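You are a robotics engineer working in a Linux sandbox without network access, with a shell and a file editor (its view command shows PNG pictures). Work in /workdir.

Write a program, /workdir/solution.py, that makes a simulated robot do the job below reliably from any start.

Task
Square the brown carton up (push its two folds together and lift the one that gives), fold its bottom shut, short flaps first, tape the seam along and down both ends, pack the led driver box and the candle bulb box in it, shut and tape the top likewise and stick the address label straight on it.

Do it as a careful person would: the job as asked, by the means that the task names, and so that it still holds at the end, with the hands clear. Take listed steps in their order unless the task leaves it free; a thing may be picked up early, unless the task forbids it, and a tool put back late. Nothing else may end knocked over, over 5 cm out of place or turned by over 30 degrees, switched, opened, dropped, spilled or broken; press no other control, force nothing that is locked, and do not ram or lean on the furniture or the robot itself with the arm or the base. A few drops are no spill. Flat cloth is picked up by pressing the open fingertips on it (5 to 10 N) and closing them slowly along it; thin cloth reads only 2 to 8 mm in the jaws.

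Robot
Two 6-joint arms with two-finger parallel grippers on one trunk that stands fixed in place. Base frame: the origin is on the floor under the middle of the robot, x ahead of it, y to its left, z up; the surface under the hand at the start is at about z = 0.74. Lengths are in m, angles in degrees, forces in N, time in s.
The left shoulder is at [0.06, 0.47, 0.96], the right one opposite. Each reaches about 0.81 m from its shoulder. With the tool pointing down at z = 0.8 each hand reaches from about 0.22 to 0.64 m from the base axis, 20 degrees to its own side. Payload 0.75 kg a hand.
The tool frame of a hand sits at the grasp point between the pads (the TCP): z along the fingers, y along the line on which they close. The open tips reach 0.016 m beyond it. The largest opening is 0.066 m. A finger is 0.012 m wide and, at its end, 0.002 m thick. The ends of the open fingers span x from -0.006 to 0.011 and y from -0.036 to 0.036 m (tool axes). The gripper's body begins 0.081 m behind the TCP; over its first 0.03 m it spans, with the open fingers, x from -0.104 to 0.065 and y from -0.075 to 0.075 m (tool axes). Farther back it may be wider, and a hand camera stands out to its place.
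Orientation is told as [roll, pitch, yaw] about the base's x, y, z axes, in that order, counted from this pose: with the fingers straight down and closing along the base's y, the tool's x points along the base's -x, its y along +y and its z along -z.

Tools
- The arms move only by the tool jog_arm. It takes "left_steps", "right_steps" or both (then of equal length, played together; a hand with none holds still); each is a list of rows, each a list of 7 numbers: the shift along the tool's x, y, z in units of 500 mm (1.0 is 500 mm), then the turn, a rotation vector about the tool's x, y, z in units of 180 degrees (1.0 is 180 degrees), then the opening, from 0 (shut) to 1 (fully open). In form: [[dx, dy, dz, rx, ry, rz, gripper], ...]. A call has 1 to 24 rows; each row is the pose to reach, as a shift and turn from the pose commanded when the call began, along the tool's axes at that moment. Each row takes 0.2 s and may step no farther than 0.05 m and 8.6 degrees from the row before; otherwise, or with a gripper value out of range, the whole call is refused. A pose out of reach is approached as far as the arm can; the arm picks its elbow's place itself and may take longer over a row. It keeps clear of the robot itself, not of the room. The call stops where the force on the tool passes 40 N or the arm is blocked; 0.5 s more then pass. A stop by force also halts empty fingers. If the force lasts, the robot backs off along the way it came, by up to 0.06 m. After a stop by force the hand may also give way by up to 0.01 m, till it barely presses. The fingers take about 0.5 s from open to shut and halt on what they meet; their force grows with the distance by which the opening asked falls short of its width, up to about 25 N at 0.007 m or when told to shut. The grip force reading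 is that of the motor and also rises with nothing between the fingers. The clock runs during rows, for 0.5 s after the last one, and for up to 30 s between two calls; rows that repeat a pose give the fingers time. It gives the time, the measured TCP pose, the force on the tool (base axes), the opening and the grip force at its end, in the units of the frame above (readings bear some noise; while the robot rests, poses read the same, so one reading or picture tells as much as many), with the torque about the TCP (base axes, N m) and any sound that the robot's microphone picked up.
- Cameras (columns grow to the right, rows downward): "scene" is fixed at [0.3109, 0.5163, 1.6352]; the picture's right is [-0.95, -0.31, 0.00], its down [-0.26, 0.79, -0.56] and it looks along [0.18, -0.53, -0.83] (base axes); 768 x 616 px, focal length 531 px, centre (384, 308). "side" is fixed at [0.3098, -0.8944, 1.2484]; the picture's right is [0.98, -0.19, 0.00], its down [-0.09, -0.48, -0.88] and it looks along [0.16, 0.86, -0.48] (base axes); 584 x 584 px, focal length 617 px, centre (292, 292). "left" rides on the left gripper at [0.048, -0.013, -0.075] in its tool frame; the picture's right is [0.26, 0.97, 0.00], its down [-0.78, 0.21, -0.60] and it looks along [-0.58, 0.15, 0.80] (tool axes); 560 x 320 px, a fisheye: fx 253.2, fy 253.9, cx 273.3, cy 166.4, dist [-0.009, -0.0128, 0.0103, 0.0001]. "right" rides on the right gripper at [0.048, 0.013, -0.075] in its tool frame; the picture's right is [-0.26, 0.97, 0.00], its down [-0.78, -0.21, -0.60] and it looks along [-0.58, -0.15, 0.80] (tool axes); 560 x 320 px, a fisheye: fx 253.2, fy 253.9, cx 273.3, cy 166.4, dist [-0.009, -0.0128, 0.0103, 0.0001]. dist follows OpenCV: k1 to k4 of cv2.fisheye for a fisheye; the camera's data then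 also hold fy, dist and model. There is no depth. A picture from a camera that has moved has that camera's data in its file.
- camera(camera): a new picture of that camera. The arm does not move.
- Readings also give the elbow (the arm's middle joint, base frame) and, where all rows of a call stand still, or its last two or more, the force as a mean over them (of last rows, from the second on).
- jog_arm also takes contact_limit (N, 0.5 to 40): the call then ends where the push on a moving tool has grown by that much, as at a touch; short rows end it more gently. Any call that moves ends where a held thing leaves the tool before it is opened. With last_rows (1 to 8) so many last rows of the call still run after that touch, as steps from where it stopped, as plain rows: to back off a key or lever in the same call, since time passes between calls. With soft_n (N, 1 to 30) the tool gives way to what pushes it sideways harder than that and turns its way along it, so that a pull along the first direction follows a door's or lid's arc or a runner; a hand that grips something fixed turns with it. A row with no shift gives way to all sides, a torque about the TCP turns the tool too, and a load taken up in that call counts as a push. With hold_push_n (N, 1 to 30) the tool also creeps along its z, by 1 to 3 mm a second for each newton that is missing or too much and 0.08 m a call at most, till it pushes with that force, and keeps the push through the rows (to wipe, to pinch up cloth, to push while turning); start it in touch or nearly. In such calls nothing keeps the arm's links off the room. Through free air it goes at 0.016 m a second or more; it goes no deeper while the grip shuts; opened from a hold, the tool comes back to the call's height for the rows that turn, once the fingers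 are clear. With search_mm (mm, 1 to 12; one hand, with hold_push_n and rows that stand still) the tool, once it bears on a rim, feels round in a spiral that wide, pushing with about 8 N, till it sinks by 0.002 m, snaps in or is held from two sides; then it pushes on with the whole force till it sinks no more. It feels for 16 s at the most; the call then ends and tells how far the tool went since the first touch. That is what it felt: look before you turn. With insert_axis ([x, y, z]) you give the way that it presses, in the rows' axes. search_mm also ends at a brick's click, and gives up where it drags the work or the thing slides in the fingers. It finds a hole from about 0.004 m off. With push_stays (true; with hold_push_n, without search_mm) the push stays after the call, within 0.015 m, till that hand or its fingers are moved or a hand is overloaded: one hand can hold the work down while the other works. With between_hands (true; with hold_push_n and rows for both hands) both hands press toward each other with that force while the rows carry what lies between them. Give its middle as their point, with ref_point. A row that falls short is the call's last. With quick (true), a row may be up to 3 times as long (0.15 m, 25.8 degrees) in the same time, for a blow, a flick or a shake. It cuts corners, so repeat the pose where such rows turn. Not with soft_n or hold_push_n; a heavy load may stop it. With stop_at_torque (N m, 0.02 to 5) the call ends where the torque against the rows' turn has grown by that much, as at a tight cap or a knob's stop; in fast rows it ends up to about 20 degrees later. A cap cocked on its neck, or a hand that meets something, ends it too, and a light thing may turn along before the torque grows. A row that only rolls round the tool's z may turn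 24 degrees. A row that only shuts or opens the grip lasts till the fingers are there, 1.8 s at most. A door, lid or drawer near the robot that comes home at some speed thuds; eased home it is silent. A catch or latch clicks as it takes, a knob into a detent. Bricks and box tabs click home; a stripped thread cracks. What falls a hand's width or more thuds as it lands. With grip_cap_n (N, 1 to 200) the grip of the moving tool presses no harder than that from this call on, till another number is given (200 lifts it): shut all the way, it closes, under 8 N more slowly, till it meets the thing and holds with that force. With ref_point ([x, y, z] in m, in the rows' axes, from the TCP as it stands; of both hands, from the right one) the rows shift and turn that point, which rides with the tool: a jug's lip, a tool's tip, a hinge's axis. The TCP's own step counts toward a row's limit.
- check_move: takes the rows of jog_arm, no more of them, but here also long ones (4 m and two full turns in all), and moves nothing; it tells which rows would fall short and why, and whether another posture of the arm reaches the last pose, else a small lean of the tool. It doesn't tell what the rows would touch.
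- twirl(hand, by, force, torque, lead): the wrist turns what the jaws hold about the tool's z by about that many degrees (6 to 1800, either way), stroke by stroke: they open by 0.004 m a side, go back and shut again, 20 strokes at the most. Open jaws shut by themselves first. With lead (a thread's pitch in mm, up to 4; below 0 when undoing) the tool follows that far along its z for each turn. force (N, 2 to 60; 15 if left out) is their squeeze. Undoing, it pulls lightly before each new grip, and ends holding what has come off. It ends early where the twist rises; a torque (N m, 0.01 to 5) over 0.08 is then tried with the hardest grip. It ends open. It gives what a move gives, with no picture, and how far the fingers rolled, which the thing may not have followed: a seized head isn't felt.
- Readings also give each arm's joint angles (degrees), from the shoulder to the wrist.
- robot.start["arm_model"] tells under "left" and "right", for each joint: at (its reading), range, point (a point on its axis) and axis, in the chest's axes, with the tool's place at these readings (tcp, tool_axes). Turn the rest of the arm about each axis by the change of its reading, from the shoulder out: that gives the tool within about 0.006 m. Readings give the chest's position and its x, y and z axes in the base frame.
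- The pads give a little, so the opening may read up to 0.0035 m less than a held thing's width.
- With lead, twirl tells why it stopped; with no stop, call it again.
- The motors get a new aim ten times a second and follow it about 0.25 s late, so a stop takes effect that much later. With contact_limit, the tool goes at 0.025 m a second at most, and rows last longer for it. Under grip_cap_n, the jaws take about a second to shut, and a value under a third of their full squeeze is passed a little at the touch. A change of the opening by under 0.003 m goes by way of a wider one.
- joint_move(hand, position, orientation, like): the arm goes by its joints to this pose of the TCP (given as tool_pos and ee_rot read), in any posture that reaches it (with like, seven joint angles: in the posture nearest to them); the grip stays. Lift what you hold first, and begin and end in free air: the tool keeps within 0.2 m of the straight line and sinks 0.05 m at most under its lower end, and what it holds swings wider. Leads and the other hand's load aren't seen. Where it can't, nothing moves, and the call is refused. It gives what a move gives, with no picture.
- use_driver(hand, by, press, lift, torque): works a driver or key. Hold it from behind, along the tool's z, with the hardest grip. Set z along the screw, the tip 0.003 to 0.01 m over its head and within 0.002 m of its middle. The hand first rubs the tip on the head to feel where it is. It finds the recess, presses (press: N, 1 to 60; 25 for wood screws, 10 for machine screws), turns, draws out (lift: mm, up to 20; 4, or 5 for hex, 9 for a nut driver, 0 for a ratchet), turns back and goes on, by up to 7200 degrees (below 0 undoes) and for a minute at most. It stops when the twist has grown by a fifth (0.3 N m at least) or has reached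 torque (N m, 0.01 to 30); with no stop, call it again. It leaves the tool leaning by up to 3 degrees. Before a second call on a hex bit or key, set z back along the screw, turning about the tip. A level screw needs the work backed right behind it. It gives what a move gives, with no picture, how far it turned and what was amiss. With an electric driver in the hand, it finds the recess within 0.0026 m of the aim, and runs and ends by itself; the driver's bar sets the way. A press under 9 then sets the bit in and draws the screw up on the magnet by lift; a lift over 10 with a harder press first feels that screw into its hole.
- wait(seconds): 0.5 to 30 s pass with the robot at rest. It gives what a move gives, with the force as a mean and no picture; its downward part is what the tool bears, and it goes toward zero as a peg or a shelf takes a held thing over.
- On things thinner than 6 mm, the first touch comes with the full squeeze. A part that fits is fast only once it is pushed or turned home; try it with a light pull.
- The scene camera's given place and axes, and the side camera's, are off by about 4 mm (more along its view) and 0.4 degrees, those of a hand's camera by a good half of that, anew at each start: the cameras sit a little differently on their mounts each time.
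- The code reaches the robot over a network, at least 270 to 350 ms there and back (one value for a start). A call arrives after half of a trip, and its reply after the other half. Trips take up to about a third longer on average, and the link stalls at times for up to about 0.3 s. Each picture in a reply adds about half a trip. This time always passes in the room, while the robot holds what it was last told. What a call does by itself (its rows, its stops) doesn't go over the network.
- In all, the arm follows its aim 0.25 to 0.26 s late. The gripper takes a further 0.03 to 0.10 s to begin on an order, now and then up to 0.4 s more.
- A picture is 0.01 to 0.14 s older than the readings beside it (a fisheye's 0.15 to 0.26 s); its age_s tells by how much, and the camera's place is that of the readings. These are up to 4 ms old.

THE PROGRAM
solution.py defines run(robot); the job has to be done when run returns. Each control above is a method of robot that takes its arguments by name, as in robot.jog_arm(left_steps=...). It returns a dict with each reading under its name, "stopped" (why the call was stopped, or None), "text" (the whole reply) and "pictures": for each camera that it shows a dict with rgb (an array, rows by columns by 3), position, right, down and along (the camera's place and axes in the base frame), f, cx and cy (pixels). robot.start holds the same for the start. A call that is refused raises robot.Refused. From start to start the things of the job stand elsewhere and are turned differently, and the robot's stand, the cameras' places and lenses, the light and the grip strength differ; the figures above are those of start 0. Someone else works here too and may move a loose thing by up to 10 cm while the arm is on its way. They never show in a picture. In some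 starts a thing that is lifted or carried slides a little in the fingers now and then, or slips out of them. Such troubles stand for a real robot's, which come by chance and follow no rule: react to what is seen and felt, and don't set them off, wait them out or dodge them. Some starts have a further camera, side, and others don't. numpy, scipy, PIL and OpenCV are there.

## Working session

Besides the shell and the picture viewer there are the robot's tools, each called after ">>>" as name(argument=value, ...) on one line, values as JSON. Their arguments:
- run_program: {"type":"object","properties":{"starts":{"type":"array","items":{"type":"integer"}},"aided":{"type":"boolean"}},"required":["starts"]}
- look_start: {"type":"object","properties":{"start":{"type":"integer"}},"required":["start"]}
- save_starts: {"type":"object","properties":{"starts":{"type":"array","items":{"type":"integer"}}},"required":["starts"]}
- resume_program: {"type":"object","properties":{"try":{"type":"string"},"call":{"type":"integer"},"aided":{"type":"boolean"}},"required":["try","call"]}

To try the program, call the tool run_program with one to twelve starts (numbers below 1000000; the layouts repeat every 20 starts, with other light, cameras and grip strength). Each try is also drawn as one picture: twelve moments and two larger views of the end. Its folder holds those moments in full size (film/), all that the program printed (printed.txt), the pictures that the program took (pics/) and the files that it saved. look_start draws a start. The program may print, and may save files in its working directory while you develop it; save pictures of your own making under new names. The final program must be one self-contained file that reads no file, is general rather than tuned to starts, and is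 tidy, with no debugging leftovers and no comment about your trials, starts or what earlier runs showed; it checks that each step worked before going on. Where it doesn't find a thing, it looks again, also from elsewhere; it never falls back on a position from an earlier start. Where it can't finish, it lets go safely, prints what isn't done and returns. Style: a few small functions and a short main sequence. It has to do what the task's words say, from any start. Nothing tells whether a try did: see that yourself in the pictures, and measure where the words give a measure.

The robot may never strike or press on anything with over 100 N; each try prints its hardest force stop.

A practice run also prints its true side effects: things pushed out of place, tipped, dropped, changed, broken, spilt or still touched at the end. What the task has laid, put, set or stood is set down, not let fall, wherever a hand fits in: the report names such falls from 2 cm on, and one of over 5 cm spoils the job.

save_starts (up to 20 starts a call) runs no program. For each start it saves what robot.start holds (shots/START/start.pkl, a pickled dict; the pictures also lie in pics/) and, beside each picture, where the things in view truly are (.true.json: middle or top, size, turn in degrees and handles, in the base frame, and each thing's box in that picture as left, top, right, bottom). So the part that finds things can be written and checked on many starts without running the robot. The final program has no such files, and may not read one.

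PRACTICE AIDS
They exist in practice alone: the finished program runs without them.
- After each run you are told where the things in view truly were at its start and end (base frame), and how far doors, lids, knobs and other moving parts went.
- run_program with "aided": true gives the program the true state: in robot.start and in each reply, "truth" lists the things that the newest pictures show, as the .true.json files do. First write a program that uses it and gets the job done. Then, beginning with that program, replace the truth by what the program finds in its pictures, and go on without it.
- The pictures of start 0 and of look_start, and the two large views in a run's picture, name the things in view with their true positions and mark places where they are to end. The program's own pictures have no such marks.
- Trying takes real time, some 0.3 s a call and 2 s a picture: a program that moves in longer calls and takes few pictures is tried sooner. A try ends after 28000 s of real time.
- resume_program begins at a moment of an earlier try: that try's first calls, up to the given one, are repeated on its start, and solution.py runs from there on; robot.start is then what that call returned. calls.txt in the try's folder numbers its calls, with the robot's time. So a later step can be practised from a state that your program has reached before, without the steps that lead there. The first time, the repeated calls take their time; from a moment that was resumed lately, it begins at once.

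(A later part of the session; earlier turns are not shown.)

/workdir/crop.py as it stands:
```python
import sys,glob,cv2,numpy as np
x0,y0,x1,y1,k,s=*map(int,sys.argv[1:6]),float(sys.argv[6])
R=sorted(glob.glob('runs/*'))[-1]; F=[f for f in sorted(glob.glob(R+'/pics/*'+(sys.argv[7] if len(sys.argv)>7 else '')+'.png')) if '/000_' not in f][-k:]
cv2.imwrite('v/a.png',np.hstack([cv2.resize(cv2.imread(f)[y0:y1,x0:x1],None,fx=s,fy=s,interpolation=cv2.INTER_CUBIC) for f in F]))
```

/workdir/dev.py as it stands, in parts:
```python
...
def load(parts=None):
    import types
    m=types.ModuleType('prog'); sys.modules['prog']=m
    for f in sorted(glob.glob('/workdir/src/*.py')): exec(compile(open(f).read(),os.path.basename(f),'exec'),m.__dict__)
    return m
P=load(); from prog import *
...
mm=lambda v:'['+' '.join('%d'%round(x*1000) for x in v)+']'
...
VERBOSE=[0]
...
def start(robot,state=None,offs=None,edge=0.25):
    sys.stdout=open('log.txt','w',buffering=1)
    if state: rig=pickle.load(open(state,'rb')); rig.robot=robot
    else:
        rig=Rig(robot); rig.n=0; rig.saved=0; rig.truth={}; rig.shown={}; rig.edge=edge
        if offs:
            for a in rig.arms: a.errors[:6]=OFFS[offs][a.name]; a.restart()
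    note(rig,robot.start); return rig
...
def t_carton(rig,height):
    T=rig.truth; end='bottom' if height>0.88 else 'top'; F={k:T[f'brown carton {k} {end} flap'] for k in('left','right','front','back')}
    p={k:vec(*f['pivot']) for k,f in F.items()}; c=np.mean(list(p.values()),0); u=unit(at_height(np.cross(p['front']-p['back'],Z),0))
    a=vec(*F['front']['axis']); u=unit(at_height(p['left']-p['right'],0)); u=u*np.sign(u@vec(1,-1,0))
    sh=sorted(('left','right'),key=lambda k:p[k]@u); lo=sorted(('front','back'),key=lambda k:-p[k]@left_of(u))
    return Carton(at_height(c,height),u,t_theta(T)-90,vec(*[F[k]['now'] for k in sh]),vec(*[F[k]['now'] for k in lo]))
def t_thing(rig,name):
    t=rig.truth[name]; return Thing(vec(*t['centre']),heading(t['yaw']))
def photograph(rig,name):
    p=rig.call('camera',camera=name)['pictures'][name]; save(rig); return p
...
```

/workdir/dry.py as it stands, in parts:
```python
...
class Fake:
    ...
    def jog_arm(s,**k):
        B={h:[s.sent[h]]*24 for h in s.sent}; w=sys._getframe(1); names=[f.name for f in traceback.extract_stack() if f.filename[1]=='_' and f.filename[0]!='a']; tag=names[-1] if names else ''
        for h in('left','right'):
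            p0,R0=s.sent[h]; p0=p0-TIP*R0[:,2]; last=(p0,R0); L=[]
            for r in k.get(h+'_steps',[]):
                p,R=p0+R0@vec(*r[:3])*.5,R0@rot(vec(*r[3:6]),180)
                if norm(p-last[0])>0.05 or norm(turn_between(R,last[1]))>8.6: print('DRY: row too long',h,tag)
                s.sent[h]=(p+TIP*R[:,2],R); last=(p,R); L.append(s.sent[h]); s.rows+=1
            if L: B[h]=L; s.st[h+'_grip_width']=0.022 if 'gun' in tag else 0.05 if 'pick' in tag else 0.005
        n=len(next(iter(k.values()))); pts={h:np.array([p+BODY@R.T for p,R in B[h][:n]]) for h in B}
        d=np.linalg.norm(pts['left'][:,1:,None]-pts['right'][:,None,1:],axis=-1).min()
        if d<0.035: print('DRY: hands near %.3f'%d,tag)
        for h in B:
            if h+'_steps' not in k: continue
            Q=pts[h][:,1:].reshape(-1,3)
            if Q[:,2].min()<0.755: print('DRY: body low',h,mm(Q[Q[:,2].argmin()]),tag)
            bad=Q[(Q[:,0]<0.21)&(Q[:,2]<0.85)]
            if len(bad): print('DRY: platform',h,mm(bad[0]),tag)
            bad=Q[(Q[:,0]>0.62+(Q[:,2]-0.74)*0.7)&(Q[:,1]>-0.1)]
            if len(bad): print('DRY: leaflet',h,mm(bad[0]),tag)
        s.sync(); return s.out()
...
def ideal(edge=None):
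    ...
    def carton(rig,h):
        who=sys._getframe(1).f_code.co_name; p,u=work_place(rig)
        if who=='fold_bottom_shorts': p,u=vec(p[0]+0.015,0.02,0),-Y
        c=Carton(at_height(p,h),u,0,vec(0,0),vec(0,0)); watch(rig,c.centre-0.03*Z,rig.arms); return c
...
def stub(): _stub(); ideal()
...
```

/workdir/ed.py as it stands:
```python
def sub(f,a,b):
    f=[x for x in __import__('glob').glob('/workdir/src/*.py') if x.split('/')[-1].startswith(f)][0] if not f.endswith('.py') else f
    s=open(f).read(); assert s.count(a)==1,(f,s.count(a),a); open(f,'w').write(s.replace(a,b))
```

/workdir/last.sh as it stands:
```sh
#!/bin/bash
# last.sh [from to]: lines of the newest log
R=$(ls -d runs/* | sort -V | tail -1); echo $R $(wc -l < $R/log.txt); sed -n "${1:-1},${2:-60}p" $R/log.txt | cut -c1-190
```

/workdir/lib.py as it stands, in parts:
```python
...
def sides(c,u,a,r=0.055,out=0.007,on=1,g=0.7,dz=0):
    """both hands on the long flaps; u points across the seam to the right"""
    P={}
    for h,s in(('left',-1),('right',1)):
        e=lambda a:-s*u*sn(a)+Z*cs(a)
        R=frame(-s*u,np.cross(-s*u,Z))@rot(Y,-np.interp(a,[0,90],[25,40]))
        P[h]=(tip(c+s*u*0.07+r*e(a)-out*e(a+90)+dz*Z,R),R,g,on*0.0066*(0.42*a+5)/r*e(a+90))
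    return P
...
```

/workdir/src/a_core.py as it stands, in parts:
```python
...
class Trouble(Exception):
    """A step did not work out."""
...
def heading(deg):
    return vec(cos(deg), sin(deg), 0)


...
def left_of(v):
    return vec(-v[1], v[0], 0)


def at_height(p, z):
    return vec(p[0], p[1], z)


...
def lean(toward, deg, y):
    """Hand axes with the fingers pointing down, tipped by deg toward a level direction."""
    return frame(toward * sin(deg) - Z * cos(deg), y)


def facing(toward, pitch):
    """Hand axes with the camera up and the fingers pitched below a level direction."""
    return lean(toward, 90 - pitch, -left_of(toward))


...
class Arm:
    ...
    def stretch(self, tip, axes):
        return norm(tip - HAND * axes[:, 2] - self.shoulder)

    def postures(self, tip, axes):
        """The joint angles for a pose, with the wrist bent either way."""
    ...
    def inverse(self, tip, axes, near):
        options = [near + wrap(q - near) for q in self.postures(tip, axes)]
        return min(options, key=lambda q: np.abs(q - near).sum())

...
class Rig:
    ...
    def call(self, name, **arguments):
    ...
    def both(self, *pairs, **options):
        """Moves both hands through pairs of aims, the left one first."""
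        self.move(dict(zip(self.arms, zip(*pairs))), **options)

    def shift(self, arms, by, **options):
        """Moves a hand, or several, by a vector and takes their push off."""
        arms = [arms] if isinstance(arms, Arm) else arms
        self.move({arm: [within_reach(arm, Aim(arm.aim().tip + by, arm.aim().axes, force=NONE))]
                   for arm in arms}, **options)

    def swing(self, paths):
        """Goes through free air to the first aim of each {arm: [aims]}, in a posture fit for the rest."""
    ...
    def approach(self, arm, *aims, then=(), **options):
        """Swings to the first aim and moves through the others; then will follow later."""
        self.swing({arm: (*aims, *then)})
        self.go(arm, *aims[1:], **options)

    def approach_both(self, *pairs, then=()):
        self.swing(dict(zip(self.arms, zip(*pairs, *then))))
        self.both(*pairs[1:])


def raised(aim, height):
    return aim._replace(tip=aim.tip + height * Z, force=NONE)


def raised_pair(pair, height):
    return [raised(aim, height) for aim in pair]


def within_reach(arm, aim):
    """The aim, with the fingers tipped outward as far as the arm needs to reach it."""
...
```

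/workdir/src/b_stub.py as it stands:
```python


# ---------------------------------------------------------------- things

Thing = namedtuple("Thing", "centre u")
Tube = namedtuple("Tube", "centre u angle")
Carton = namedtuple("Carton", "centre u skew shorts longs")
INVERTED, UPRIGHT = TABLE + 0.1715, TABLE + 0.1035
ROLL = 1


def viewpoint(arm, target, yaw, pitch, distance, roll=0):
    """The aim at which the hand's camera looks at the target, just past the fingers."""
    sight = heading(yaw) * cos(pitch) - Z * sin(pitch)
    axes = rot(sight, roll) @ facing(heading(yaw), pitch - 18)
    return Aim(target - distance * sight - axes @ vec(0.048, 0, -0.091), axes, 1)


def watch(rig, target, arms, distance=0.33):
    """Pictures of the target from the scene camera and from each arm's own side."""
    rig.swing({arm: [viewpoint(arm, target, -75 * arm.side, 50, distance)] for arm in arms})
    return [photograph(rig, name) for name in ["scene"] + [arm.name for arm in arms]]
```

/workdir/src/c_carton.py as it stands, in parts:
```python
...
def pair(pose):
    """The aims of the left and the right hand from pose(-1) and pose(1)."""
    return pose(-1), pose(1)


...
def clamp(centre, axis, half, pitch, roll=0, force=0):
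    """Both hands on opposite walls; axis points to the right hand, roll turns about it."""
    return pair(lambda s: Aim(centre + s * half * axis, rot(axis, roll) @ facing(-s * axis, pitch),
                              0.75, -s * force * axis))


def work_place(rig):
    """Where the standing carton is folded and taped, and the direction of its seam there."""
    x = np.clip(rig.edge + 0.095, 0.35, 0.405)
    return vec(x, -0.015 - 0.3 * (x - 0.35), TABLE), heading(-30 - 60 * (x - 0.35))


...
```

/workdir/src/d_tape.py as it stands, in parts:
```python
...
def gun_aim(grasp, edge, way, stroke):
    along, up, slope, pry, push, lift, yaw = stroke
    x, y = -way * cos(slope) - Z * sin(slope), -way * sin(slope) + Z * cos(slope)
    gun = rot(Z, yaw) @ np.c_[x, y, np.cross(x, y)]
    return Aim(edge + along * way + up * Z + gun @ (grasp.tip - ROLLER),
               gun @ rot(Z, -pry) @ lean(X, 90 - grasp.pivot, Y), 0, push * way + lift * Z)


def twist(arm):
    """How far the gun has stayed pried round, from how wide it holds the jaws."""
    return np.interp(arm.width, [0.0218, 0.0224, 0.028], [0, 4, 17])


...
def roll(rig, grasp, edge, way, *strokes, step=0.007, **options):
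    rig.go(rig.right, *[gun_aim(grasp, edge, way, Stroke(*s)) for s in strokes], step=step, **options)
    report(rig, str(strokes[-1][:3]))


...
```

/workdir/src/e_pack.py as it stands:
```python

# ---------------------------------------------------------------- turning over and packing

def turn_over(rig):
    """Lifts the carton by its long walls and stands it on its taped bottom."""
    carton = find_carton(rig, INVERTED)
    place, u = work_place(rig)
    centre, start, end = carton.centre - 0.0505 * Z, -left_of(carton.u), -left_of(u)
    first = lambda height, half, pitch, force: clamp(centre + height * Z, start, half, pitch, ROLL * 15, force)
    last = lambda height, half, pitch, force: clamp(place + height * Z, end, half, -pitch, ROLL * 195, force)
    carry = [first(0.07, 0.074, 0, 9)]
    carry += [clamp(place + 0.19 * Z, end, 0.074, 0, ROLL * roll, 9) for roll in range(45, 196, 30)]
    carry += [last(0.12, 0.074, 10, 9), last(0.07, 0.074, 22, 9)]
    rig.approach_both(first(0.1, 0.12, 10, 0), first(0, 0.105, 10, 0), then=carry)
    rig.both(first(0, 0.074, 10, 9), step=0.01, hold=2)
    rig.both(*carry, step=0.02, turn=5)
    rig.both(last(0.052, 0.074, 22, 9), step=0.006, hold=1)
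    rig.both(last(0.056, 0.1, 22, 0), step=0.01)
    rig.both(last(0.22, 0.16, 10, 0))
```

```bash
cd /workdir && ./last.sh 1 60; python3 crop.py 100 0 460 240 2 1
```

```text
runs/070_start10 13
[123] (0.026, 0.002, 30) R[119 134 1046] e[-1 0 1] w21.8 c[313 -79 861] y-31 t90 bb91 fb91 lb103 lw87 rb103 piv50 pry1.2 al31 roller[31 3 -1] tip[-51 -13 -15]
[124] (0.026, -0.021, 24) R[108 141 1009] e[-1 0 4] w21.8 piv50 pry2.0 al24 roller[28 1 -20] tip[-52 -12 -16]
[125] (0.011, -0.021, 24) R[119 134 1003] e[-3 0 -3] w21.8 piv51 pry1.6 al24 roller[14 4 -23] tip[-52 -13 -15]
  >> 126 heard: rip
[126] (0.011, -0.022, 24) R[111 133 1007] e[-11 0 2] w22.6 piv52 pry-0.1 al19 roller[13 12 -8] tip[-51 -12 -17]
  >> 127 heard: rip
[127] (0.011, -0.047, 24) R[105 133 983] e[-17 0 4] w22.6 piv53 pry-0.2 al16 roller[13 16 -23] tip[-52 -12 -17]
[128] (0.011, -0.043, 44) R[153 110 1030] e[-11 1 -2] w22.6 piv53 pry0.2 al40 roller[12 16 -39] tip[-53 -12 -17]
  >> 129 heard: rip
[129] (0.011, -0.043, 48) R[162 104 1038] e[-11 1 -2] w22.6 piv53 pry0.0 al45 roller[13 15 -41] tip[-53 -12 -18]
  >> 130 heard: snap
[130] (0.011, -0.043, 52) R[171 98 1045] e[-12 2 -2] w22.6 piv53 pry-0.1 al49 roller[13 16 -41] tip[-54 -13 -17]
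[131] (-0.1, 0.08, 60) R[301 28 1176] e[1 1 -4] w22.6 piv53 pry-0.5 al56 roller[-109 13 80] tip[-52 -12 -17]
```

View /workdir/v/a.png

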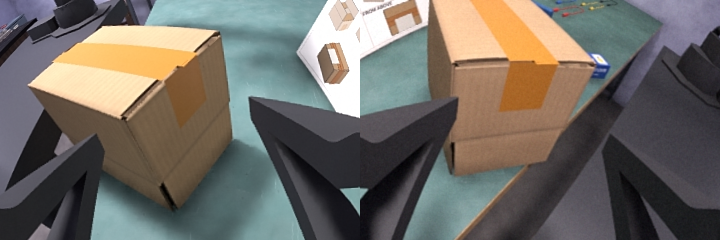

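```bash
cd /workdir && python3 - <<'E'
from ed import sub
sub('d','''        roll(rig, grasp, edge, way, (0.011, -0.022, 24, -9, -push), hold=1)
        roll(rig, grasp, edge, way, (0.011, -0.047, 24, -10, -push))
''','''        roll(rig, grasp, edge, way, (0.011, -0.022, 24, -2, -push), hold=1)
        roll(rig, grasp, edge, way, (0.011, -0.051, 24, -twist(rig.right), -push))
''')
sub('d','[0.0218, 0.0224, 0.028], [0, 4, 17]','[0.0218, 0.0226, 0.0238, 0.028], [0, 2.5, 8, 17]')
sub('d','(6, 8, 10):','(7, 9, 11):')
E
cat > an30.py <<'E'
import json,glob,numpy as np
for i in range(20):
    T={}
    for f in glob.glob(f'shots/{i}/pics/*.true.json'):
        for t in json.load(open(f))['things']: T[t['name']]=t
    g=lambda k:'(%.2f,%5.2f,%4.0f)'%(*T[k]['centre'][:2],T[k]['yaw']) if k in T else '-'
    print(i,*[g(k) for k in('brown carton','led driver box','candle bulb box','address label','label feeder','blue tape gun')])
E
python3 an30.py; cat an15.py | head -40
```

```text
0 (0.43, 0.13,  52) (0.46,-0.41, 112) (0.47,-0.09, 158) (0.59,-0.22,-106) (0.61,-0.23,-106) -
1 (0.37, 0.15,  44) (0.32,-0.30,-125) (0.47,-0.26, 111) (0.61,-0.30, -93) - -
2 - (0.36,-0.38,  51) (0.40,-0.18,-106) (0.53,-0.28,-105) (0.55,-0.29,-105) -
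3 - (0.35,-0.24, 100) (0.47,-0.27, -54) (0.60,-0.23, -93) (0.63,-0.23, -93) (0.61,-0.45,  -1)
4 (0.45, 0.24, -23) (0.34,-0.25, 137) (0.47,-0.10, -86) (0.59,-0.11,-117) (0.61,-0.12,-117) (0.61,-0.33,   5)
5 (0.46, 0.05, 133) (0.44,-0.23, -57) (0.58,-0.19,-118) (0.57,-0.34, -96) (0.59,-0.35, -96) -
6 (0.42, 0.24,  19) (0.56,-0.05,-178) (0.39,-0.17, -57) (0.56,-0.20, -97) (0.59,-0.20, -97) -
7 (0.47, 0.09,  64) (0.36,-0.27, -91) (0.30,-0.11, 104) (0.61,-0.15, -95) (0.64,-0.16, -95) -
8 - (0.33,-0.42,  95) (0.42,-0.35,  80) (0.58,-0.32, -79) (0.60,-0.32, -79) -
9 - (0.50,-0.12,  82) (0.39,-0.27, 111) (0.61,-0.17,-110) - -
10 (0.38, 0.08,   9) (0.31,-0.30,  55) (0.45,-0.31,  69) (0.62,-0.30, -84) (0.65,-0.30, -84) -
11 (0.40, 0.08, -70) (0.34,-0.23, -67) (0.47,-0.29,  94) (0.60,-0.19, -62) (0.62,-0.18, -62) -
12 (0.48, 0.23, 110) (0.35,-0.21,  61) (0.46,-0.20, -86) (0.66,-0.16, -88) - -
13 (0.39, 0.22, -41) (0.36,-0.22,-166) (0.38,-0.09, -17) (0.56,-0.15,-116) (0.58,-0.17,-116) -
14 (0.45, 0.28,  64) (0.43, 0.08,-173) (0.40,-0.14, -80) (0.57,-0.11, -95) - -
15 (0.42, 0.27, -73) (0.33,-0.25,-173) (0.38,-0.10,  92) (0.53,-0.10,-124) (0.55,-0.12,-124) -
16 (0.49, 0.22,-106) (0.31,-0.17, -80) (0.42,-0.22,  79) (0.56,-0.11, -97) (0.58,-0.12, -97) -
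17 (0.51, 0.18, 102) (0.39,-0.27,  53) (0.53,-0.11, -76) (0.64,-0.14, -96) - -
18 (0.45, 0.24,  -7) (0.36,-0.02,  88) (0.35,-0.18, 110) (0.56,-0.09, -66) (0.58,-0.08, -66) -
19 (0.52, 0.20,-110) (0.31,-0.15, 110) (0.43,-0.21, 106) (0.60,-0.19, -85) - -
from vis import *
import glob
from collections import Counter
C=Counter()
for s in sorted(map(int,os.listdir('shots'))):
    T={}
    for f in glob.glob(f'shots/{s}/pics/*.true.json'):
        for t in json.load(open(f))['things']: T[t['name']]=t
    for n,t in T.items():
        if 'size' in t: C[(n,tuple(t['size']),tuple(t.get('foot_top_z',())))]+=1
    cam=Cam(loadpic(f'shots/{s}/pics/000_scene.png'))
    im=cam.rect(A(0.3,0.0,0.74),-Y,X,0.9,0.3,0.002).astype(float)
    teal=(im[...,1]>im[...,0]*1.12)&(im[...,1]>im[...,2]*0.9)&(im[...,1]>40)
    teal=cv2.morphologyEx(teal.astype(np.uint8),cv2.MORPH_OPEN,np.ones((5,5)))>0
    xs=0.45-(np.arange(150)+.5)*0.002; ys=0.45-(np.arange(450)+.5)*0.002
    pts=np.array([(ys[j],xs[teal[:,j]].min()) for j in range(450) if teal[:,j].any()])
    best=max(((np.abs(pts[:,1]-x0-k*pts[:,0])<0.003).sum(),x0,k) for x0 in np.arange(0.18,0.32,0.002) for k in np.arange(-0.12,0.12,0.005))
    print(s,'edge %.3f slope %.3f n%d'%(best[1],best[2],best[0]),end=' | ')
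print()
for k,v in sorted(C.items()): print(k,v)
```

```bash
cd /workdir && cat > an31.py <<'E'
from dev import *
st=pickle.load(open('shots/10/start.pkl','rb')); R=Arm('right',st); L=Arm('left',st)
g=Grasp(vec(-0.05,-0.014,-0.013),50.5)
def check(x,y,psi,h):
    u=heading(psi); way=-u; c=vec(x,y,h); far,near=[c+s*0.1037*way+0.0037*Z for s in(-1,1)]
    try:
        for slope in range(72,50,-1):
            p=gun_aim(g,far,way,Stroke(-0.013,-0.045,slope,13,yaw=-9))
            if 0<R.postures(p.tip,p.axes)[1][3]<HIGH[3]-7: break
        else: return 'far'
        S=[gun_aim(g,far,way,Stroke(*s)) for s in[(-0.035,0.05,slope,-1,0,0,-9),(-0.035,-0.045,slope,-1,0,0,-9),(-0.013,-0.045,slope,13,0,0,-9),(-0.012,0.005,slope-3,6,0,0,-3),(0.012,0.011,62,6),(0.09,0.011,58,9)]]
        S+=[gun_aim(g,near,way,Stroke(*s)) for s in[(-0.06,0.011,50,10),(-0.01,0.011,44,9),(0.026,0.002,30,1),(0.026,-0.021,24,1),(0.011,-0.051,24,0),(0.011,-0.051,24,-12),(0.011,-0.043,56,-12),(0.035,0.04,54,-12)]]
        q=R.postures(*S[2][:2])[1]; Q=[]
        for a in S: q=R.inverse(a.tip,a.axes,q); Q.append(q)
        Q=np.array(Q); m=min((Q-LOW).min(),(HIGH-Q).min()); s=max(R.stretch(*a[:2]) for a in S)
        return '%d/%d/%d'%(slope,s*1000,abs(Q[:,4]).min()) + ('!' if m<5 or s>0.587 else ' ')
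    except Trouble: return 'reach'
for h in(UPRIGHT,INVERTED):
  for psi in(-15,-22,-30,-38,-45):
    print('h',h,'psi',psi)
    for x in(0.33,0.36,0.40):
        print('  x',x,*['%-11s'%check(x,y,psi,h) for y in(-0.06,-0.03,0,0.03,0.06,0.09)])
E
python3 an31.py
```

```text
h 0.8435 psi -15
  x 0.33 57/426/9!   59/451/12!  60/475/14!  61/499/17!  62/523/20!  62/547/24! 
  x 0.36 55/436/8!   56/460/11!  57/483/14!  58/508/17!  59/532/20!  60/557/24! 
  x 0.4 52/450/8!   53/473/11!  54/497/14!  55/521/17!  56/546/20!  57/571/24! 
h 0.8435 psi -22
  x 0.33 63/457/12!  64/485/14   65/513/17   66/541/19   67/570/22   68/598/26! 
  x 0.36 60/447/12!  62/475/15!  63/504/17   64/533/20   65/561/24   66/590/27! 
  x 0.4 58/464/12!  59/486/15!  60/508/18!  61/531/21!  62/554/25!  63/582/29  
h 0.8435 psi -30
  x 0.33 69/512/14   70/541/16   72/569/18   72/598/20!  reach       reach      
  x 0.36 67/503/15   68/532/17   69/561/19   71/590/22!  reach       reach      
  x 0.4 64/494/15   65/523/18   67/553/21   68/582/24   reach       reach      
h 0.8435 psi -38
  x 0.33 72/565/16   72/594/19!  reach       reach       reach       reach      
  x 0.36 72/558/16   72/587/18!  reach       reach       reach       reach      
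  x 0.4 70/550/17   72/580/19   reach       reach       reach       reach      
h 0.8435 psi -45
  x 0.33 reach       reach       reach       reach       reach       reach      
  x 0.36 reach       reach       reach       reach       reach       reach      
  x 0.4 72/598/19!  reach       reach       reach       reach       reach      
h 0.9115 psi -15
  x 0.33 55/462/19!  57/486/21!  58/508/23!  59/531/26!  60/555/30!  60/577/33! 
  x 0.36 53/470/17!  54/492/20!  56/517/22!  57/540/26!  57/562/29!  58/586/33! 
  x 0.4 far         51/503/18!  53/529/21!  54/552/25!  54/574/29!  55/598/33! 
h 0.9115 psi -22
  x 0.33 61/477/23!  62/502/25!  64/527/28   65/553/30   65/579/34   reach      
  x 0.36 59/483/22!  60/504/25!  61/526/27!  62/549/30!  63/575/34   reach      
  x 0.4 56/497/21!  57/518/24!  58/540/27!  59/562/30!  60/584/34!  reach      
h 0.9115 psi -30
  x 0.33 67/521/27   69/549/28   70/577/30   reach       reach       reach      
  x 0.36 65/514/27   66/541/29   68/569/31   69/598/33!  reach       reach      
  x 0.4 62/511/26!  64/537/29   65/564/32   66/590/35!  reach       reach      
h 0.9115 psi -38
  x 0.33 72/573/28   reach       reach       reach       reach       reach      
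  x 0.36 71/566/28   72/595/30!  reach       reach       reach       reach      
  x 0.4 68/559/29   70/588/31!  reach       reach       reach       reach      
h 0.9115 psi -45
  x 0.33 reach       reach       reach       reach       reach       reach      
  x 0.36 reach       reach       reach       reach       reach       reach      
  x 0.4 reach       reach       reach       reach       reach       reach      
```

```bash
cd /workdir && python3 - <<'E'
from ed import sub
sub('c','''def work_place(rig):
    """Where the standing carton is folded and taped, and the direction of its seam there."""
    x = np.clip(rig.edge + 0.095, 0.35, 0.405)
    return vec(x, -0.015 - 0.3 * (x - 0.35), TABLE), heading(-30 - 60 * (x - 0.35))
''','''def work_place(rig, height=INVERTED):
    """Where the standing carton is folded and taped, and the direction of its seam there."""
    x = np.clip(rig.edge + 0.095, 0.35, 0.405)
    if height == UPRIGHT:
        return vec(x, 0.03, TABLE), heading(-26 - 70 * (x - 0.35))
    return vec(x, -0.015 - 0.3 * (x - 0.35), TABLE), heading(-30 - 60 * (x - 0.35))
''')
sub('dry.py','p,u=work_place(rig)','p,u=work_place(rig,h)')
open('src/e_pack.py','w').write('''

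# ---------------------------------------------------------------- turning over and packing

def turn_over(rig):
    """Lifts the carton by its long walls and stands it on its taped bottom."""
    carton = find_carton(rig, INVERTED)
    place, u = work_place(rig, UPRIGHT)
    centre, start, end = carton.centre - 0.0505 * Z, -left_of(carton.u), -left_of(u)
    first = lambda height, half, pitch, force: clamp(centre + height * Z, start, half, pitch, ROLL[0], force)
    last = lambda height, half, pitch, force: clamp(place + height * Z, end, half, -pitch, ROLL[1], force)
    carry = [first(0.07, 0.074, 0, 9)]
    carry += [clamp(place + 0.19 * Z, end, 0.074, 0, roll, 9) for roll in np.linspace(*ROLL, 7)[1:]]
    carry += [last(0.12, 0.074, 10, 9), last(0.07, 0.074, 22, 9)]
    rig.approach_both(first(0.1, 0.12, 10, 0), first(0, 0.105, 10, 0), then=carry)
    rig.both(first(0, 0.074, 10, 9), step=0.01, hold=2)
    rig.both(*carry, step=0.02, turn=5)
    rig.both(last(0.052, 0.074, 22, 9), step=0.006, hold=1)
    rig.both(last(0.056, 0.1, 22, 0), step=0.01)
    rig.both(last(0.22, 0.16, 10, 0))
''')
E
./last.sh 1 1; tail -8 runs/070_start10/calls.txt; ls runs/070_start10/state_14*
cat > exp.py <<'E'
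def main(robot):
    stub(); rig=start(robot,'/workdir/runs/070_start10/state_142.pkl'); VERBOSE[0]=1
    P.ROLL=eval(os.environ.get('ROLL','(0,180)'))
    turn_over(rig)
E
for r in "(0,180)" "(0,-180)" "(-15,165)" "(15,-165)" "(-15,-195)"; do echo $r; ROLL=$r python3 dry.py v | cut -c1-220; done
```

```text
runs/070_start10 13
[123] (0.026, 0.002, 30) R[119 134 1046] e[-1 0 1] w21.8 c[313 -79 861] y-31 t90 bb91 fb91 lb103 lw87 rb103 piv50 pry1.2 al31 roller[31 3 -1] tip[-51 -13 -15]
140 332.8 s jog_arm
141 334.5 s jog_arm
142 340.1 s jog_arm
143 340.5 s camera
144 343.9 s jog_arm
145 349.5 s jog_arm
146 351.5 s jog_arm
147 351.9 s camera
runs/070_start10/state_140.pkl
runs/070_start10/state_141.pkl
runs/070_start10/state_142.pkl
runs/070_start10/state_143.pkl
runs/070_start10/state_144.pkl
runs/070_start10/state_146.pkl
runs/070_start10/state_147.pkl
(0,180)
  swing carton l[37, -17, 127, 63, 35, 100] r[32, -20, 130, 64, 41, 96]
  swing turn_over l[23, 40, 81, 78, 91, 59] r[53, 0, 150, 172, 51, 4]
DRY: ['turn_over', 'approach_both'] right q4 51 margin 1 stretch 0.231 [53, 0, 150, 172, 51, 4] [54, 28, 146, 174, 74, 1]
DRY: ['turn_over'] right q4 69 margin 1 stretch 0.261 [54, 28, 146, 174, 74, 1] [55, 29, 140, 174, 69, 1] Traceback (most recent call last):
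  File "/workdir/dry.py", line 78, in <module>
    try: DRY=1; exec(src,globals()); main(F); err='ok'
                                     ~~~~^^^
  File "<string>", line 4, in main
  File "e_pack.py", line 17, in turn_over
  File "a_core.py", line 299, in both
  File "a_core.py", line 290, in move
prog.Trouble: the right arm cannot take that pose
 104 rows
(0,-180)
  swing carton l[37, -17, 127, 63, 35, 100] r[32, -20, 130, 64, 41, 96]
  swing turn_over l[23, 40, 81, -102, -91, -121] r[53, 0, 150, -8, -51, -176] Traceback (most recent call last):
  File "/workdir/dry.py", line 78, in <module>
    try: DRY=1; exec(src,globals()); main(F); err='ok'
                                     ~~~~^^^
  File "<string>", line 4, in main
  File "e_pack.py", line 15, in turn_over
  File "a_core.py", line 332, in approach_both
  File "a_core.py", line 299, in both
  File "a_core.py", line 290, in move
prog.Trouble: the right arm cannot take that pose
 184 rows
(-15,165)
  swing carton l[37, -17, 127, 63, 35, 100] r[32, -20, 130, 64, 41, 96]
  swing turn_over l[23, 42, 77, 77, 93, 75] r[51, 1, 150, 165, 52, 22]
DRY: ['turn_over', 'approach_both'] right q4 52 margin 6 stretch 0.233 [51, 1, 150, 165, 52, 22] [51, 28, 146, 169, 75, 16]
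DRY: platform right [201 -237 837] turn_over
DRY: ['turn_over'] right q4 70 margin 6 stretch 0.262 [51, 28, 146, 169, 75, 16] [52, 29, 140, 169, 70, 17]
DRY: ['turn_over'] right q4 52 margin 1 stretch 0.317 [52, 29, 140, 169, 70, 17] [52, 34, 128, 159, 52, -157] ok 236 rows
(15,-165)
  swing carton l[37, -17, 127, 63, 35, 100] r[32, -20, 130, 64, 41, 96]
  swing turn_over l[23, 39, 84, -100, -88, -138] r[56, 0, 151, 178, 51, -14] Traceback (most recent call last):
  File "/workdir/dry.py", line 78, in <module>
    try: DRY=1; exec(src,globals()); main(F); err='ok'
                                     ~~~~^^^
  File "<string>", line 4, in main
  File "e_pack.py", line 15, in turn_over
  File "a_core.py", line 332, in approach_both
  File "a_core.py", line 299, in both
  File "a_core.py", line 290, in move
prog.Trouble: the right arm cannot take that pose
 182 rows
(-15,-195)
  swing carton l[37, -17, 127, 63, 35, 100] r[32, -20, 130, 64, 41, 96]
  swing turn_over l[23, 42, 77, -103, -93, -105] r[51, 1, 150, -15, -52, -158]
DRY: platform right [201 -236 837] turn_over
DRY: platform right [209 -155 845] turn_over ok 326 rows
```

```bash
cd /workdir && cat > src/e_pack.py <<'E'


# ---------------------------------------------------------------- turning over and packing

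def turn_over(rig):
    """Lifts the carton by its long walls and stands it on its taped bottom."""
    carton = find_carton(rig, INVERTED)
    place, u = work_place(rig, UPRIGHT)
    centre, start, end = carton.centre - 0.0505 * Z, -left_of(carton.u), -left_of(u)
    first = lambda height, half, pitch, force: clamp(centre + height * Z, start, half, -pitch, 198, force)
    last = lambda height, half, pitch, force: clamp(place + height * Z, end, half, pitch, 18, force)
    carry = [first(0.07, 0.074, 5, 9)]
    carry += [clamp(place + 0.2 * Z, end, 0.074, 0, roll, 9) for roll in range(168, 17, -30)]
    carry += [last(0.13, 0.074, 20, 9), last(0.07, 0.074, 38, 9)]
    rig.approach_both(first(0.1, 0.12, 18, 0), first(0, 0.105, 18, 0), then=carry)
    rig.both(first(0, 0.074, 18, 9), step=0.01, hold=2)
    rig.both(*carry, step=0.02, turn=5)
    rig.both(last(0.052, 0.074, 38, 9), step=0.006, hold=1)
    rig.both(last(0.056, 0.1, 38, 0), step=0.01)
    rig.both(last(0.1, 0.13, 30, 0), last(0.24, 0.16, 30, 0))
E
sed -i '/^ROLL = 1/d' src/b_stub.py; sed -i '/P.ROLL/d' exp.py; python3 dry.py v | cut -c1-220
```

```text
  swing carton l[37, -17, 127, 63, 35, 100] r[32, -20, 130, 64, 41, 96]
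  swing turn_over l[24, 34, 86, 75, 82, -138] r[59, -5, 148, 8, -36, -24]
DRY: platform right [207 -84 822] turn_over
DRY: platform right [192 -126 832] turn_over ok 302 rows
```

>>> resume_program(try="070_start10", call=142, aided=true)

```text
start 10: the program ran to its end; ended at 383 s after 15 calls; force stops 0; side effects: none; picture: runs/071_start10/film.png
truly, at the start (base frame, m): brown carton middle [0.378, 0.083, 0.742], turned 9.0 degrees; led driver box middle [0.314, -0.302, 0.76], turned 55.0 degrees; brown carton inside top [0.385, 0.039, 0.813], turned 9.0 degrees; candle bulb box middle [0.453, -0.313, 0.76], turned 69.0 degrees; address label middle [0.622, -0.304, 0.815], turned -84.0 degrees; brown carton left bottom flap middle [0.362, -0.003, 0.748], turned to 0.0 degrees (shut 90.0, open 0.0); brown carton left wall middle [0.348, 0.078, 0.748], turned to 2.0 degrees (shut 90.0, open 0.0); brown carton front bottom flap middle [0.392, -0.002, 0.742], turned to 0.0 degrees (shut 90.0, open 0.0); brown carton left top flap middle [0.335, 0.16, 0.748], turned to 0.0 degrees (shut 90.0, open 0.0); brown carton front top flap middle [0.364, 0.168, 0.742], turned to 0.0 degrees (shut 90.0, open 0.0); label feeder middle [0.648, -0.301, 0.777], turned -84.0 degrees; brown carton back wall middle [0.516, 0.106, 0.751], turned to 178.0 degrees (shut 90.0, open 0.0); brown carton back bottom flap middle [0.53, 0.021, 0.751], turned to 0.0 degrees (shut 90.0, open 0.0); brown carton back top flap middle [0.502, 0.191, 0.751], turned to 0.0 degrees (shut 90.0, open 0.0); brown carton right bottom flap middle [0.559, 0.03, 0.744], turned to -0.0 degrees (shut 90.0, open 0.0); brown carton right top flap middle [0.532, 0.192, 0.744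], turned to -0.0 degrees (shut 90.0, open 0.0)
truly, at the end (base frame, m): brown carton middle [0.317, -0.035, 0.792], turned 154.0 degrees; led driver box middle [0.314, -0.302, 0.76], turned 55.0 degrees; candle bulb box middle [0.453, -0.313, 0.76], turned 69.0 degrees; address label middle [0.622, -0.304, 0.815], turned -84.0 degrees; brown carton front top flap middle [0.317, -0.036, 0.879], turned to -0.9 degrees (shut 90.0, open 0.0); brown carton back top flap middle [0.375, 0.096, 0.879], turned to 0.9 degrees (shut 90.0, open 0.0); brown carton back wall middle [0.375, 0.096, 0.792], turned to 92.8 degrees (shut 90.0, open 0.0); brown carton left top flap middle [0.437, -0.015, 0.875], turned to 0.0 degrees (shut 90.0, open 0.0); brown carton right top flap middle [0.255, 0.076, 0.875], turned to -0.0 degrees (shut 90.0, open 0.0); brown carton left wall middle [0.437, -0.015, 0.792], turned to 87.2 degrees (shut 90.0, open 0.0); brown carton front bottom flap middle [0.333, -0.003, 0.742], turned to 90.5 degrees (shut 90.0, open 0.0); brown carton right wall middle [0.255, 0.076, 0.792], turned to 87.2 degrees (shut 90.0, open 0.0); brown carton back bottom flap middle [0.359, 0.064, 0.742], turned to 90.6 degrees (shut 90.0, open 0.0); brown carton left bottom flap middle [0.405, -0.001, 0.753], turned to 101.8 degrees (shut 90.0, open 0.0); brown carton right bottom flap middle [0.287, 0.062, 0.753], turned to 101.8 degrees (shut 90.0, open 0.0); carton leaflet middle [0.757, 0.012, 0.873], turned -84.0 degrees
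truly, parts that move: brown carton left bottom flap turns from 90 (shut) to 0 (open) degrees: 0 at the start, 0 to 102.8 on the way, 101.8 at the end; brown carton left wall turns from 90 (shut) to 0 (open) degrees: 2 at the start, 2 to 87.2 on the way, 87.2 at the end; brown carton front bottom flap turns from 90 (shut) to 0 (open) degrees: 0 at the start, 0 to 90.7 on the way, 90.5 at the end; brown carton left top flap turns from 90 (shut) to 0 (open) degrees: 0 at the start, 0 to 0 on the way, 0 at the end; brown carton front top flap turns from 90 (shut) to 0 (open) degrees: 0 at the start, -0.9 to 0.7 on the way, -0.9 at the end; brown carton back wall turns from 90 (shut) to 0 (open) degrees: 178 at the start, 92.8 to 178 on the way, 92.8 at the end; brown carton back bottom flap turns from 90 (shut) to 0 (open) degrees: 0 at the start, 0 to 90.7 on the way, 90.6 at the end; brown carton back top flap turns from 90 (shut) to 0 (open) degrees: 0 at the start, 0 to 4.6 on the way, 0.9 at the end
```

```bash
cd /workdir && ./last.sh 1 60
```

```text
runs/071_start10 9
[144] swing L[311 135 1043] e[0 0 -3] R[311 -175 1041] e[-1 -1 -4] c[313 -79 861] y-31 t90 bb91 fb90 lb103 lw87 rb103
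[147] look carton [353 -19 912] -31 -3.0 [103. 103.] [91. 90.]
[149] swing L[415 85 962] e[0 1 1] R[291 -124 959] e[0 -2 -2]
[150] turn_over L[405 70 862] e[-3 0 1] R[299 -105 864] e[0 4 3]
[151] turn_over L[392 48 862] e[1 5 1] R[319 -80 868] e[5 2 7] c[319 -77 861] y-32 t90 bb91 bt5 fb90 lb103 lw87 rb103
[154] turn_over L[392 108 809] e[10 11 -1] R[320 -33 815] e[2 3 5] c[325 -28 819] y153 t95 bb91 fb90 lb103 lw87 rb103
[155] turn_over L[393 107 795] e[11 10 3] R[320 -34 797] e[3 2 5] c[326 -29 802] y153 t94 bb91 fb90 lb103 lw87 rb102
[156] turn_over L[393 121 797] e[-1 1 1] R[304 -59 796] e[-2 1 0] c[317 -35 792] y154 t90 bb91 fb90 lb102 lw87 rb102
[157] turn_over L[420 176 980] e[0 2 0] R[281 -115 980] e[1 -1 0]
```

```bash
cd /workdir && cat >> src/e_pack.py <<'E'


def inside_long(carton, s, angle, gap=0.004, press=1.0):
    """Shut fingers on the inner face of the long flap on its side s, which is bent out by that angle."""
    inward = s * left_of(carton.u)
    up, push = Z * cos(angle) - inward * sin(angle), -inward * cos(angle) - Z * sin(angle)
    return Aim(carton.centre - 0.07 * inward + 0.052 * up - gap * push, lean(inward, 22, s * left_of(inward)), 0,
               press * 0.12 * (0.42 * angle + 5) * push)


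def spread_longs(rig):
    """Bends both long flaps outward to make room for the hand."""
    carton = find_carton(rig, UPRIGHT)
    ready = pair(lambda s: inside_long(carton, s, 0, 0.024, 0))
    bend = [pair(lambda s: inside_long(carton, s, a)) for a in range(10, 71, 15)]
    rig.approach_both(pair(lambda s: inside_long(carton, s, 0, 0.005, 0)._replace(tip=ready[s > 0].tip + 0.09 * Z)),
                      ready, then=bend)
    rig.both(*bend, step=0.012, hold=1)
    rig.both(pair(lambda s: inside_long(carton, s, 30, 0.015, 0)), raised_pair(ready, 0.1))


def pick_box(rig, arm, box, then=()):
    """Lifts a box by its long sides."""
    grasps = [Aim(at_height(box.centre, TABLE + 0.018), facing(s * box.u, 90), 1) for s in (1, -1)]
    grasp = min(grasps, key=lambda aim: abs(arm.postures(aim.tip, aim.axes)[0][5] - BOX_ROLL))
    rig.approach(arm, raised(grasp, 0.2), raised(grasp, 0.05), then=then)
    rig.go(arm, grasp, step=0.012, hold=1)
    rig.go(arm, Aim(grip=0), hold=2)
    if not 0.042 < arm.width < 0.056:
        raise Trouble("the box is not in the jaws")
    arm.load = NONE, 1.5
    rig.shift(arm, 0.23 * Z)


def let_go(rig, arm):
    arm.load = NONE, 0.0
    rig.go(arm, Aim(grip=0.9), hold=2)
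    rig.shift(arm, -0.15 * arm.aim().axes[:, 2], step=0.015)


def lower_box(rig, carton, left, tilt):
    """Sets the box in the right hand down in the carton, toward its far end and so far to the left."""
    arm, across = rig.right, left_of(carton.u)
    tip = at_height(carton.centre + 0.021 * carton.u + left * across, TABLE + 0.034 + 0.025 * sin(tilt))
    down = within_reach(arm, Aim(tip, rot(carton.u, tilt) @ facing(carton.u, 90), 0))
    over = down._replace(tip=tip - 0.19 * down.axes[:, 2])
    rig.approach(arm, raised(over, 0.02), over, then=[down])
    rig.go(arm, down, step=0.012, hold=1)
    let_go(rig, arm)


def push_box_aside(rig, carton):
    """Slides the box in the carton over to the right wall."""
    across = left_of(carton.u)
    start = at_height(carton.centre + 0.021 * carton.u + 0.03 * across, TABLE + 0.035)
    ready = within_reach(rig.right, Aim(start, rot(carton.u, 8) @ facing(carton.u, 90), 0))
    rig.go(rig.right, raised(ready, 0.14), ready)
    rig.go(rig.right, Aim(start - 0.044 * across, force=-across), step=0.008, hold=1)
    rig.go(rig.right, Aim(start - 0.025 * across, force=NONE), Aim(start - 0.025 * across + 0.19 * Z))
BOX_ROLL = 60
E
python3 - <<'E'
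from ed import sub
sub('c','return vec(x, 0.03, TABLE)','return vec(x, 0.03 - 0.6 * (x - 0.35), TABLE)')
sub('dry.py',"0.05 if 'pick' in tag","0.05 if 'box' in tag")
E
cat > exp.py <<'E'
def main(robot):
    stub(); rig=start(robot,'/workdir/runs/071_start10/state_157.pkl'); VERBOSE[0]=1
    def box(name):
        b=t_thing(rig,name); print('   box',mm(b.centre),rig.truth[name]['yaw'],rig.truth[name].get('tilt')); return b
    spread_longs(rig)
    c=P.find_carton(rig,UPRIGHT)
    rig.swing({rig.left:[viewpoint(rig.left,c.centre,-75,45,0.36)]})
    pick_box(rig,rig.right,box('led driver box'))
    r=rig.call('wait',seconds=1); print(r['right_ft_force'])
    lower_box(rig,c,-0.012,0); photograph(rig,'right'); box('led driver box')
    push_box_aside(rig,c); photograph(rig,'right'); box('led driver box')
    pick_box(rig,rig.right,box('candle bulb box'))
    c=t_carton(rig,UPRIGHT) if 'DRY' not in globals() else c
    lower_box(rig,c,0.031,15); photograph(rig,'right'); box('led driver box'); box('candle bulb box')
    c=P.find_carton(rig,UPRIGHT)
E
python3 dry.py v | cut -c1-220
```

```text
  swing carton l[28, -14, 140, 81, 39, 72] r[40, -8, 133, 86, 29, 74]
DRY: hands near 0.021 spread_longs
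  swing spread_longs l[43, 24, 71, 21, 79, 104] r[59, 19, 78, 2, 61, -6]
DRY: hands near 0.019 spread_longs
DRY: hands near 0.034 spread_longs
DRY: hands near 0.010 spread_longs
DRY: hands near 0.023 watch
  swing carton l[28, -14, 140, 81, 39, 72] r[40, -8, 133, 86, 29, 74]
  swing <module> l[19, -23, 142, 79, 49, 73]
  swing pick_box r[33, -8, 115, 0, 72, -22] Traceback (most recent call last):
  File "/workdir/dry.py", line 78, in <module>
    try: DRY=1; exec(src,globals()); main(F); err='ok'
                                     ~~~~^^^
  File "<string>", line 10, in main
  File "e_pack.py", line 67, in lower_box
  File "a_core.py", line 327, in approach
  File "/workdir/dry.py", line 65, in sw
    _sw(rig,paths)
    ~~~^^^^^^^^^^^
  File "a_core.py", line 309, in swing
  File "a_core.py", line 175, in posture_for
  File "a_core.py", line 154, in postures
prog.Trouble: the right hand cannot reach there
 259 rows
```

```bash
cd /workdir && python3 - <<'E'
from ed import sub
sub('e','''    return Aim(carton.centre - 0.07 * inward + 0.052 * up - gap * push, lean(inward, 22, s * left_of(inward)), 0,
''','''    axes = facing(inward, 60) if s < 0 else lean(inward, 30, -inward)
    return Aim(carton.centre - 0.07 * inward + 0.052 * up - gap * push, axes, 0,
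''')
sub('e','''    rig.approach_both(pair(lambda s: inside_long(carton, s, 0, 0.005, 0)._replace(tip=ready[s > 0].tip + 0.09 * Z)),
                      ready, then=bend)
''','''    rig.approach_both(raised_pair(ready, 0.07), ready, then=bend)
''')
sub('e','''raised_pair(ready, 0.1))''','''raised_pair(ready, 0.07))''')
sub('e','''    rig.shift(arm, -0.15 * arm.aim().axes[:, 2], step=0.015)
''','''    rig.shift(arm, 0.07 * Z, step=0.015)
    rig.shift(arm, 0.11 * Z)
''')
sub('e','''    down = within_reach(arm, Aim(tip, rot(carton.u, tilt) @ facing(carton.u, 90), 0))
    over = down._replace(tip=tip - 0.19 * down.axes[:, 2])
    rig.approach(arm, raised(over, 0.02), over, then=[down])
    rig.go(arm, down, step=0.012, hold=1)
''','''    axes = rot(carton.u, tilt) @ facing(carton.u, 90)
    over, *down = [within_reach(arm, Aim(tip + height * Z, axes, 0)) for height in (0.2, 0.09, 0)]
    rig.swing({arm: [over, *down]})
    rig.go(arm, *down, step=0.012, hold=1)
''')
sub('e','''    ready = within_reach(rig.right, Aim(start, rot(carton.u, 8) @ facing(carton.u, 90), 0))
    rig.go(rig.right, raised(ready, 0.14), ready)
''','''    axes = rot(carton.u, 8) @ facing(carton.u, 90)
    rig.go(rig.right, *[within_reach(rig.right, Aim(start + height * Z, axes, 0)) for height in (0.16, 0.07, 0)])
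''')
sub('e','''    rig.go(rig.right, Aim(start - 0.025 * across, force=NONE), Aim(start - 0.025 * across + 0.19 * Z))
''','''    rig.shift(rig.right, 0.015 * across + 0.02 * Z)
    rig.shift(rig.right, 0.17 * Z)
''')
E
python3 dry.py v | cut -c1-220
```

```text
  swing carton l[28, -14, 140, 81, 39, 72] r[40, -8, 133, 86, 29, 74]
  swing spread_longs l[40, 23, 78, 30, 73, 97] r[58, 15, 91, 4, 44, -98]
  swing <module> l[19, -23, 142, 79, 49, 73]
  swing pick_box r[33, -8, 115, 0, 72, -22]
  swing main r[58, 36, 51, 0, 81, -96]
  swing pick_box r[22, 14, 88, 0, 78, 133]
  swing main r[58, 37, 51, 2, 70, -97]
  swing carton l[28, -14, 140, 81, 39, 72] r[40, -8, 133, 86, 29, 74] ok 617 rows
```

```bash
cd /workdir && python3 - <<'E'
from ed import sub
sub('e','BOX_ROLL = 60\n','')
sub('e','[0][5] - BOX_ROLL)','[0][5] + 60)')
E
python3 dry.py
```

```text
 ok 539 rows
```

>>> resume_program(try="071_start10", call=157, aided=true)

```text
start 10: the program ran to its end; ended at 469 s after 37 calls; force stops 0; side effects: none; picture: runs/072_start10/film.png
truly, at the start (base frame, m): brown carton middle [0.378, 0.083, 0.742], turned 9.0 degrees; led driver box middle [0.314, -0.302, 0.76], turned 55.0 degrees; brown carton inside top [0.385, 0.039, 0.813], turned 9.0 degrees; candle bulb box middle [0.453, -0.313, 0.76], turned 69.0 degrees; address label middle [0.622, -0.304, 0.815], turned -84.0 degrees; brown carton left bottom flap middle [0.362, -0.003, 0.748], turned to 0.0 degrees (shut 90.0, open 0.0); brown carton left wall middle [0.348, 0.078, 0.748], turned to 2.0 degrees (shut 90.0, open 0.0); brown carton front bottom flap middle [0.392, -0.002, 0.742], turned to 0.0 degrees (shut 90.0, open 0.0); brown carton left top flap middle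 [0.335, 0.16, 0.748], turned to 0.0 degrees (shut 90.0, open 0.0); brown carton front top flap middle [0.364, 0.168, 0.742], turned to 0.0 degrees (shut 90.0, open 0.0); label feeder middle [0.648, -0.301, 0.777], turned -84.0 degrees; brown carton back wall middle [0.516, 0.106, 0.751], turned to 178.0 degrees (shut 90.0, open 0.0); brown carton back bottom flap middle [0.53, 0.021, 0.751], turned to 0.0 degrees (shut 90.0, open 0.0); brown carton back top flap middle [0.502, 0.191, 0.751], turned to 0.0 degrees (shut 90.0, open 0.0); brown carton right bottom flap middle [0.559, 0.03, 0.744], turned to -0.0 degrees (shut 90.0, open 0.0); brown carton right top flap middle [0.532, 0.192, 0.744], turned to -0.0 degrees (shut 90.0, open 0.0)
truly, at the end (base frame, m): brown carton middle [0.306, -0.062, 0.792], turned 154.0 degrees; led driver box middle [0.342, -0.026, 0.774], turned 157.0 degrees; brown carton inside top [0.337, 0.003, 0.748], turned 154.0 degrees; candle bulb box middle [0.531, -0.261, 0.76], turned 66.0 degrees; address label middle [0.622, -0.304, 0.815], turned -84.0 degrees; label feeder middle [0.648, -0.301, 0.777], turned -84.0 degrees; brown carton back top flap middle [0.372, 0.088, 0.872], turned to -34.7 degrees (shut 90.0, open 0.0); brown carton right top flap middle [0.243, 0.049, 0.875], turned to -0.0 degrees (shut 90.0, open 0.0); brown carton left wall middle [0.426, -0.041, 0.792], turned to 87.2 degrees (shut 90.0, open 0.0); blue tape gun middle [0.66, -0.469, 0.769], turned -3.0 degrees; brown carton back wall middle [0.363, 0.07, 0.792], turned to 92.8 degrees (shut 90.0, open 0.0); brown carton left top flap middle [0.426, -0.041, 0.875], turned to 0.0 degrees (shut 90.0, open 0.0); brown carton right wall middle [0.243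, 0.049, 0.792], turned to 87.2 degrees (shut 90.0, open 0.0); brown carton left bottom flap middle [0.393, -0.026, 0.748], turned to 94.3 degrees (shut 90.0, open 0.0); brown carton front top flap middle [0.297, -0.08, 0.872], turned to -34.4 degrees (shut 90.0, open 0.0); red banana plug middle [0.519, -0.611, 0.746], turned 0.0 degrees
truly, parts that move: brown carton left bottom flap turns from 90 (shut) to 0 (open) degrees: 0 at the start, 0 to 102.8 on the way, 94.3 at the end; brown carton left wall turns from 90 (shut) to 0 (open) degrees: 2 at the start, 2 to 87.2 on the way, 87.2 at the end; brown carton front bottom flap turns from 90 (shut) to 0 (open) degrees: 0 at the start, 0 to 90.5 on the way, 90.5 at the end; brown carton left top flap turns from 90 (shut) to 0 (open) degrees: 0 at the start, 0 to 0 on the way, 0 at the end; brown carton front top flap turns from 90 (shut) to 0 (open) degrees: 0 at the start, -71.2 to 0.7 on the way, -34.4 at the end; brown carton back wall turns from 90 (shut) to 0 (open) degrees: 178 at the start, 92.8 to 178 on the way, 92.8 at the end; brown carton back bottom flap turns from 90 (shut) to 0 (open) degrees: 0 at the start, 0 to 90.7 on the way, 90.5 at the end; brown carton back top flap turns from 90 (shut) to 0 (open) degrees: 0 at the start, -71.6 to 4.6 on the way, -34.7 at the end
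```

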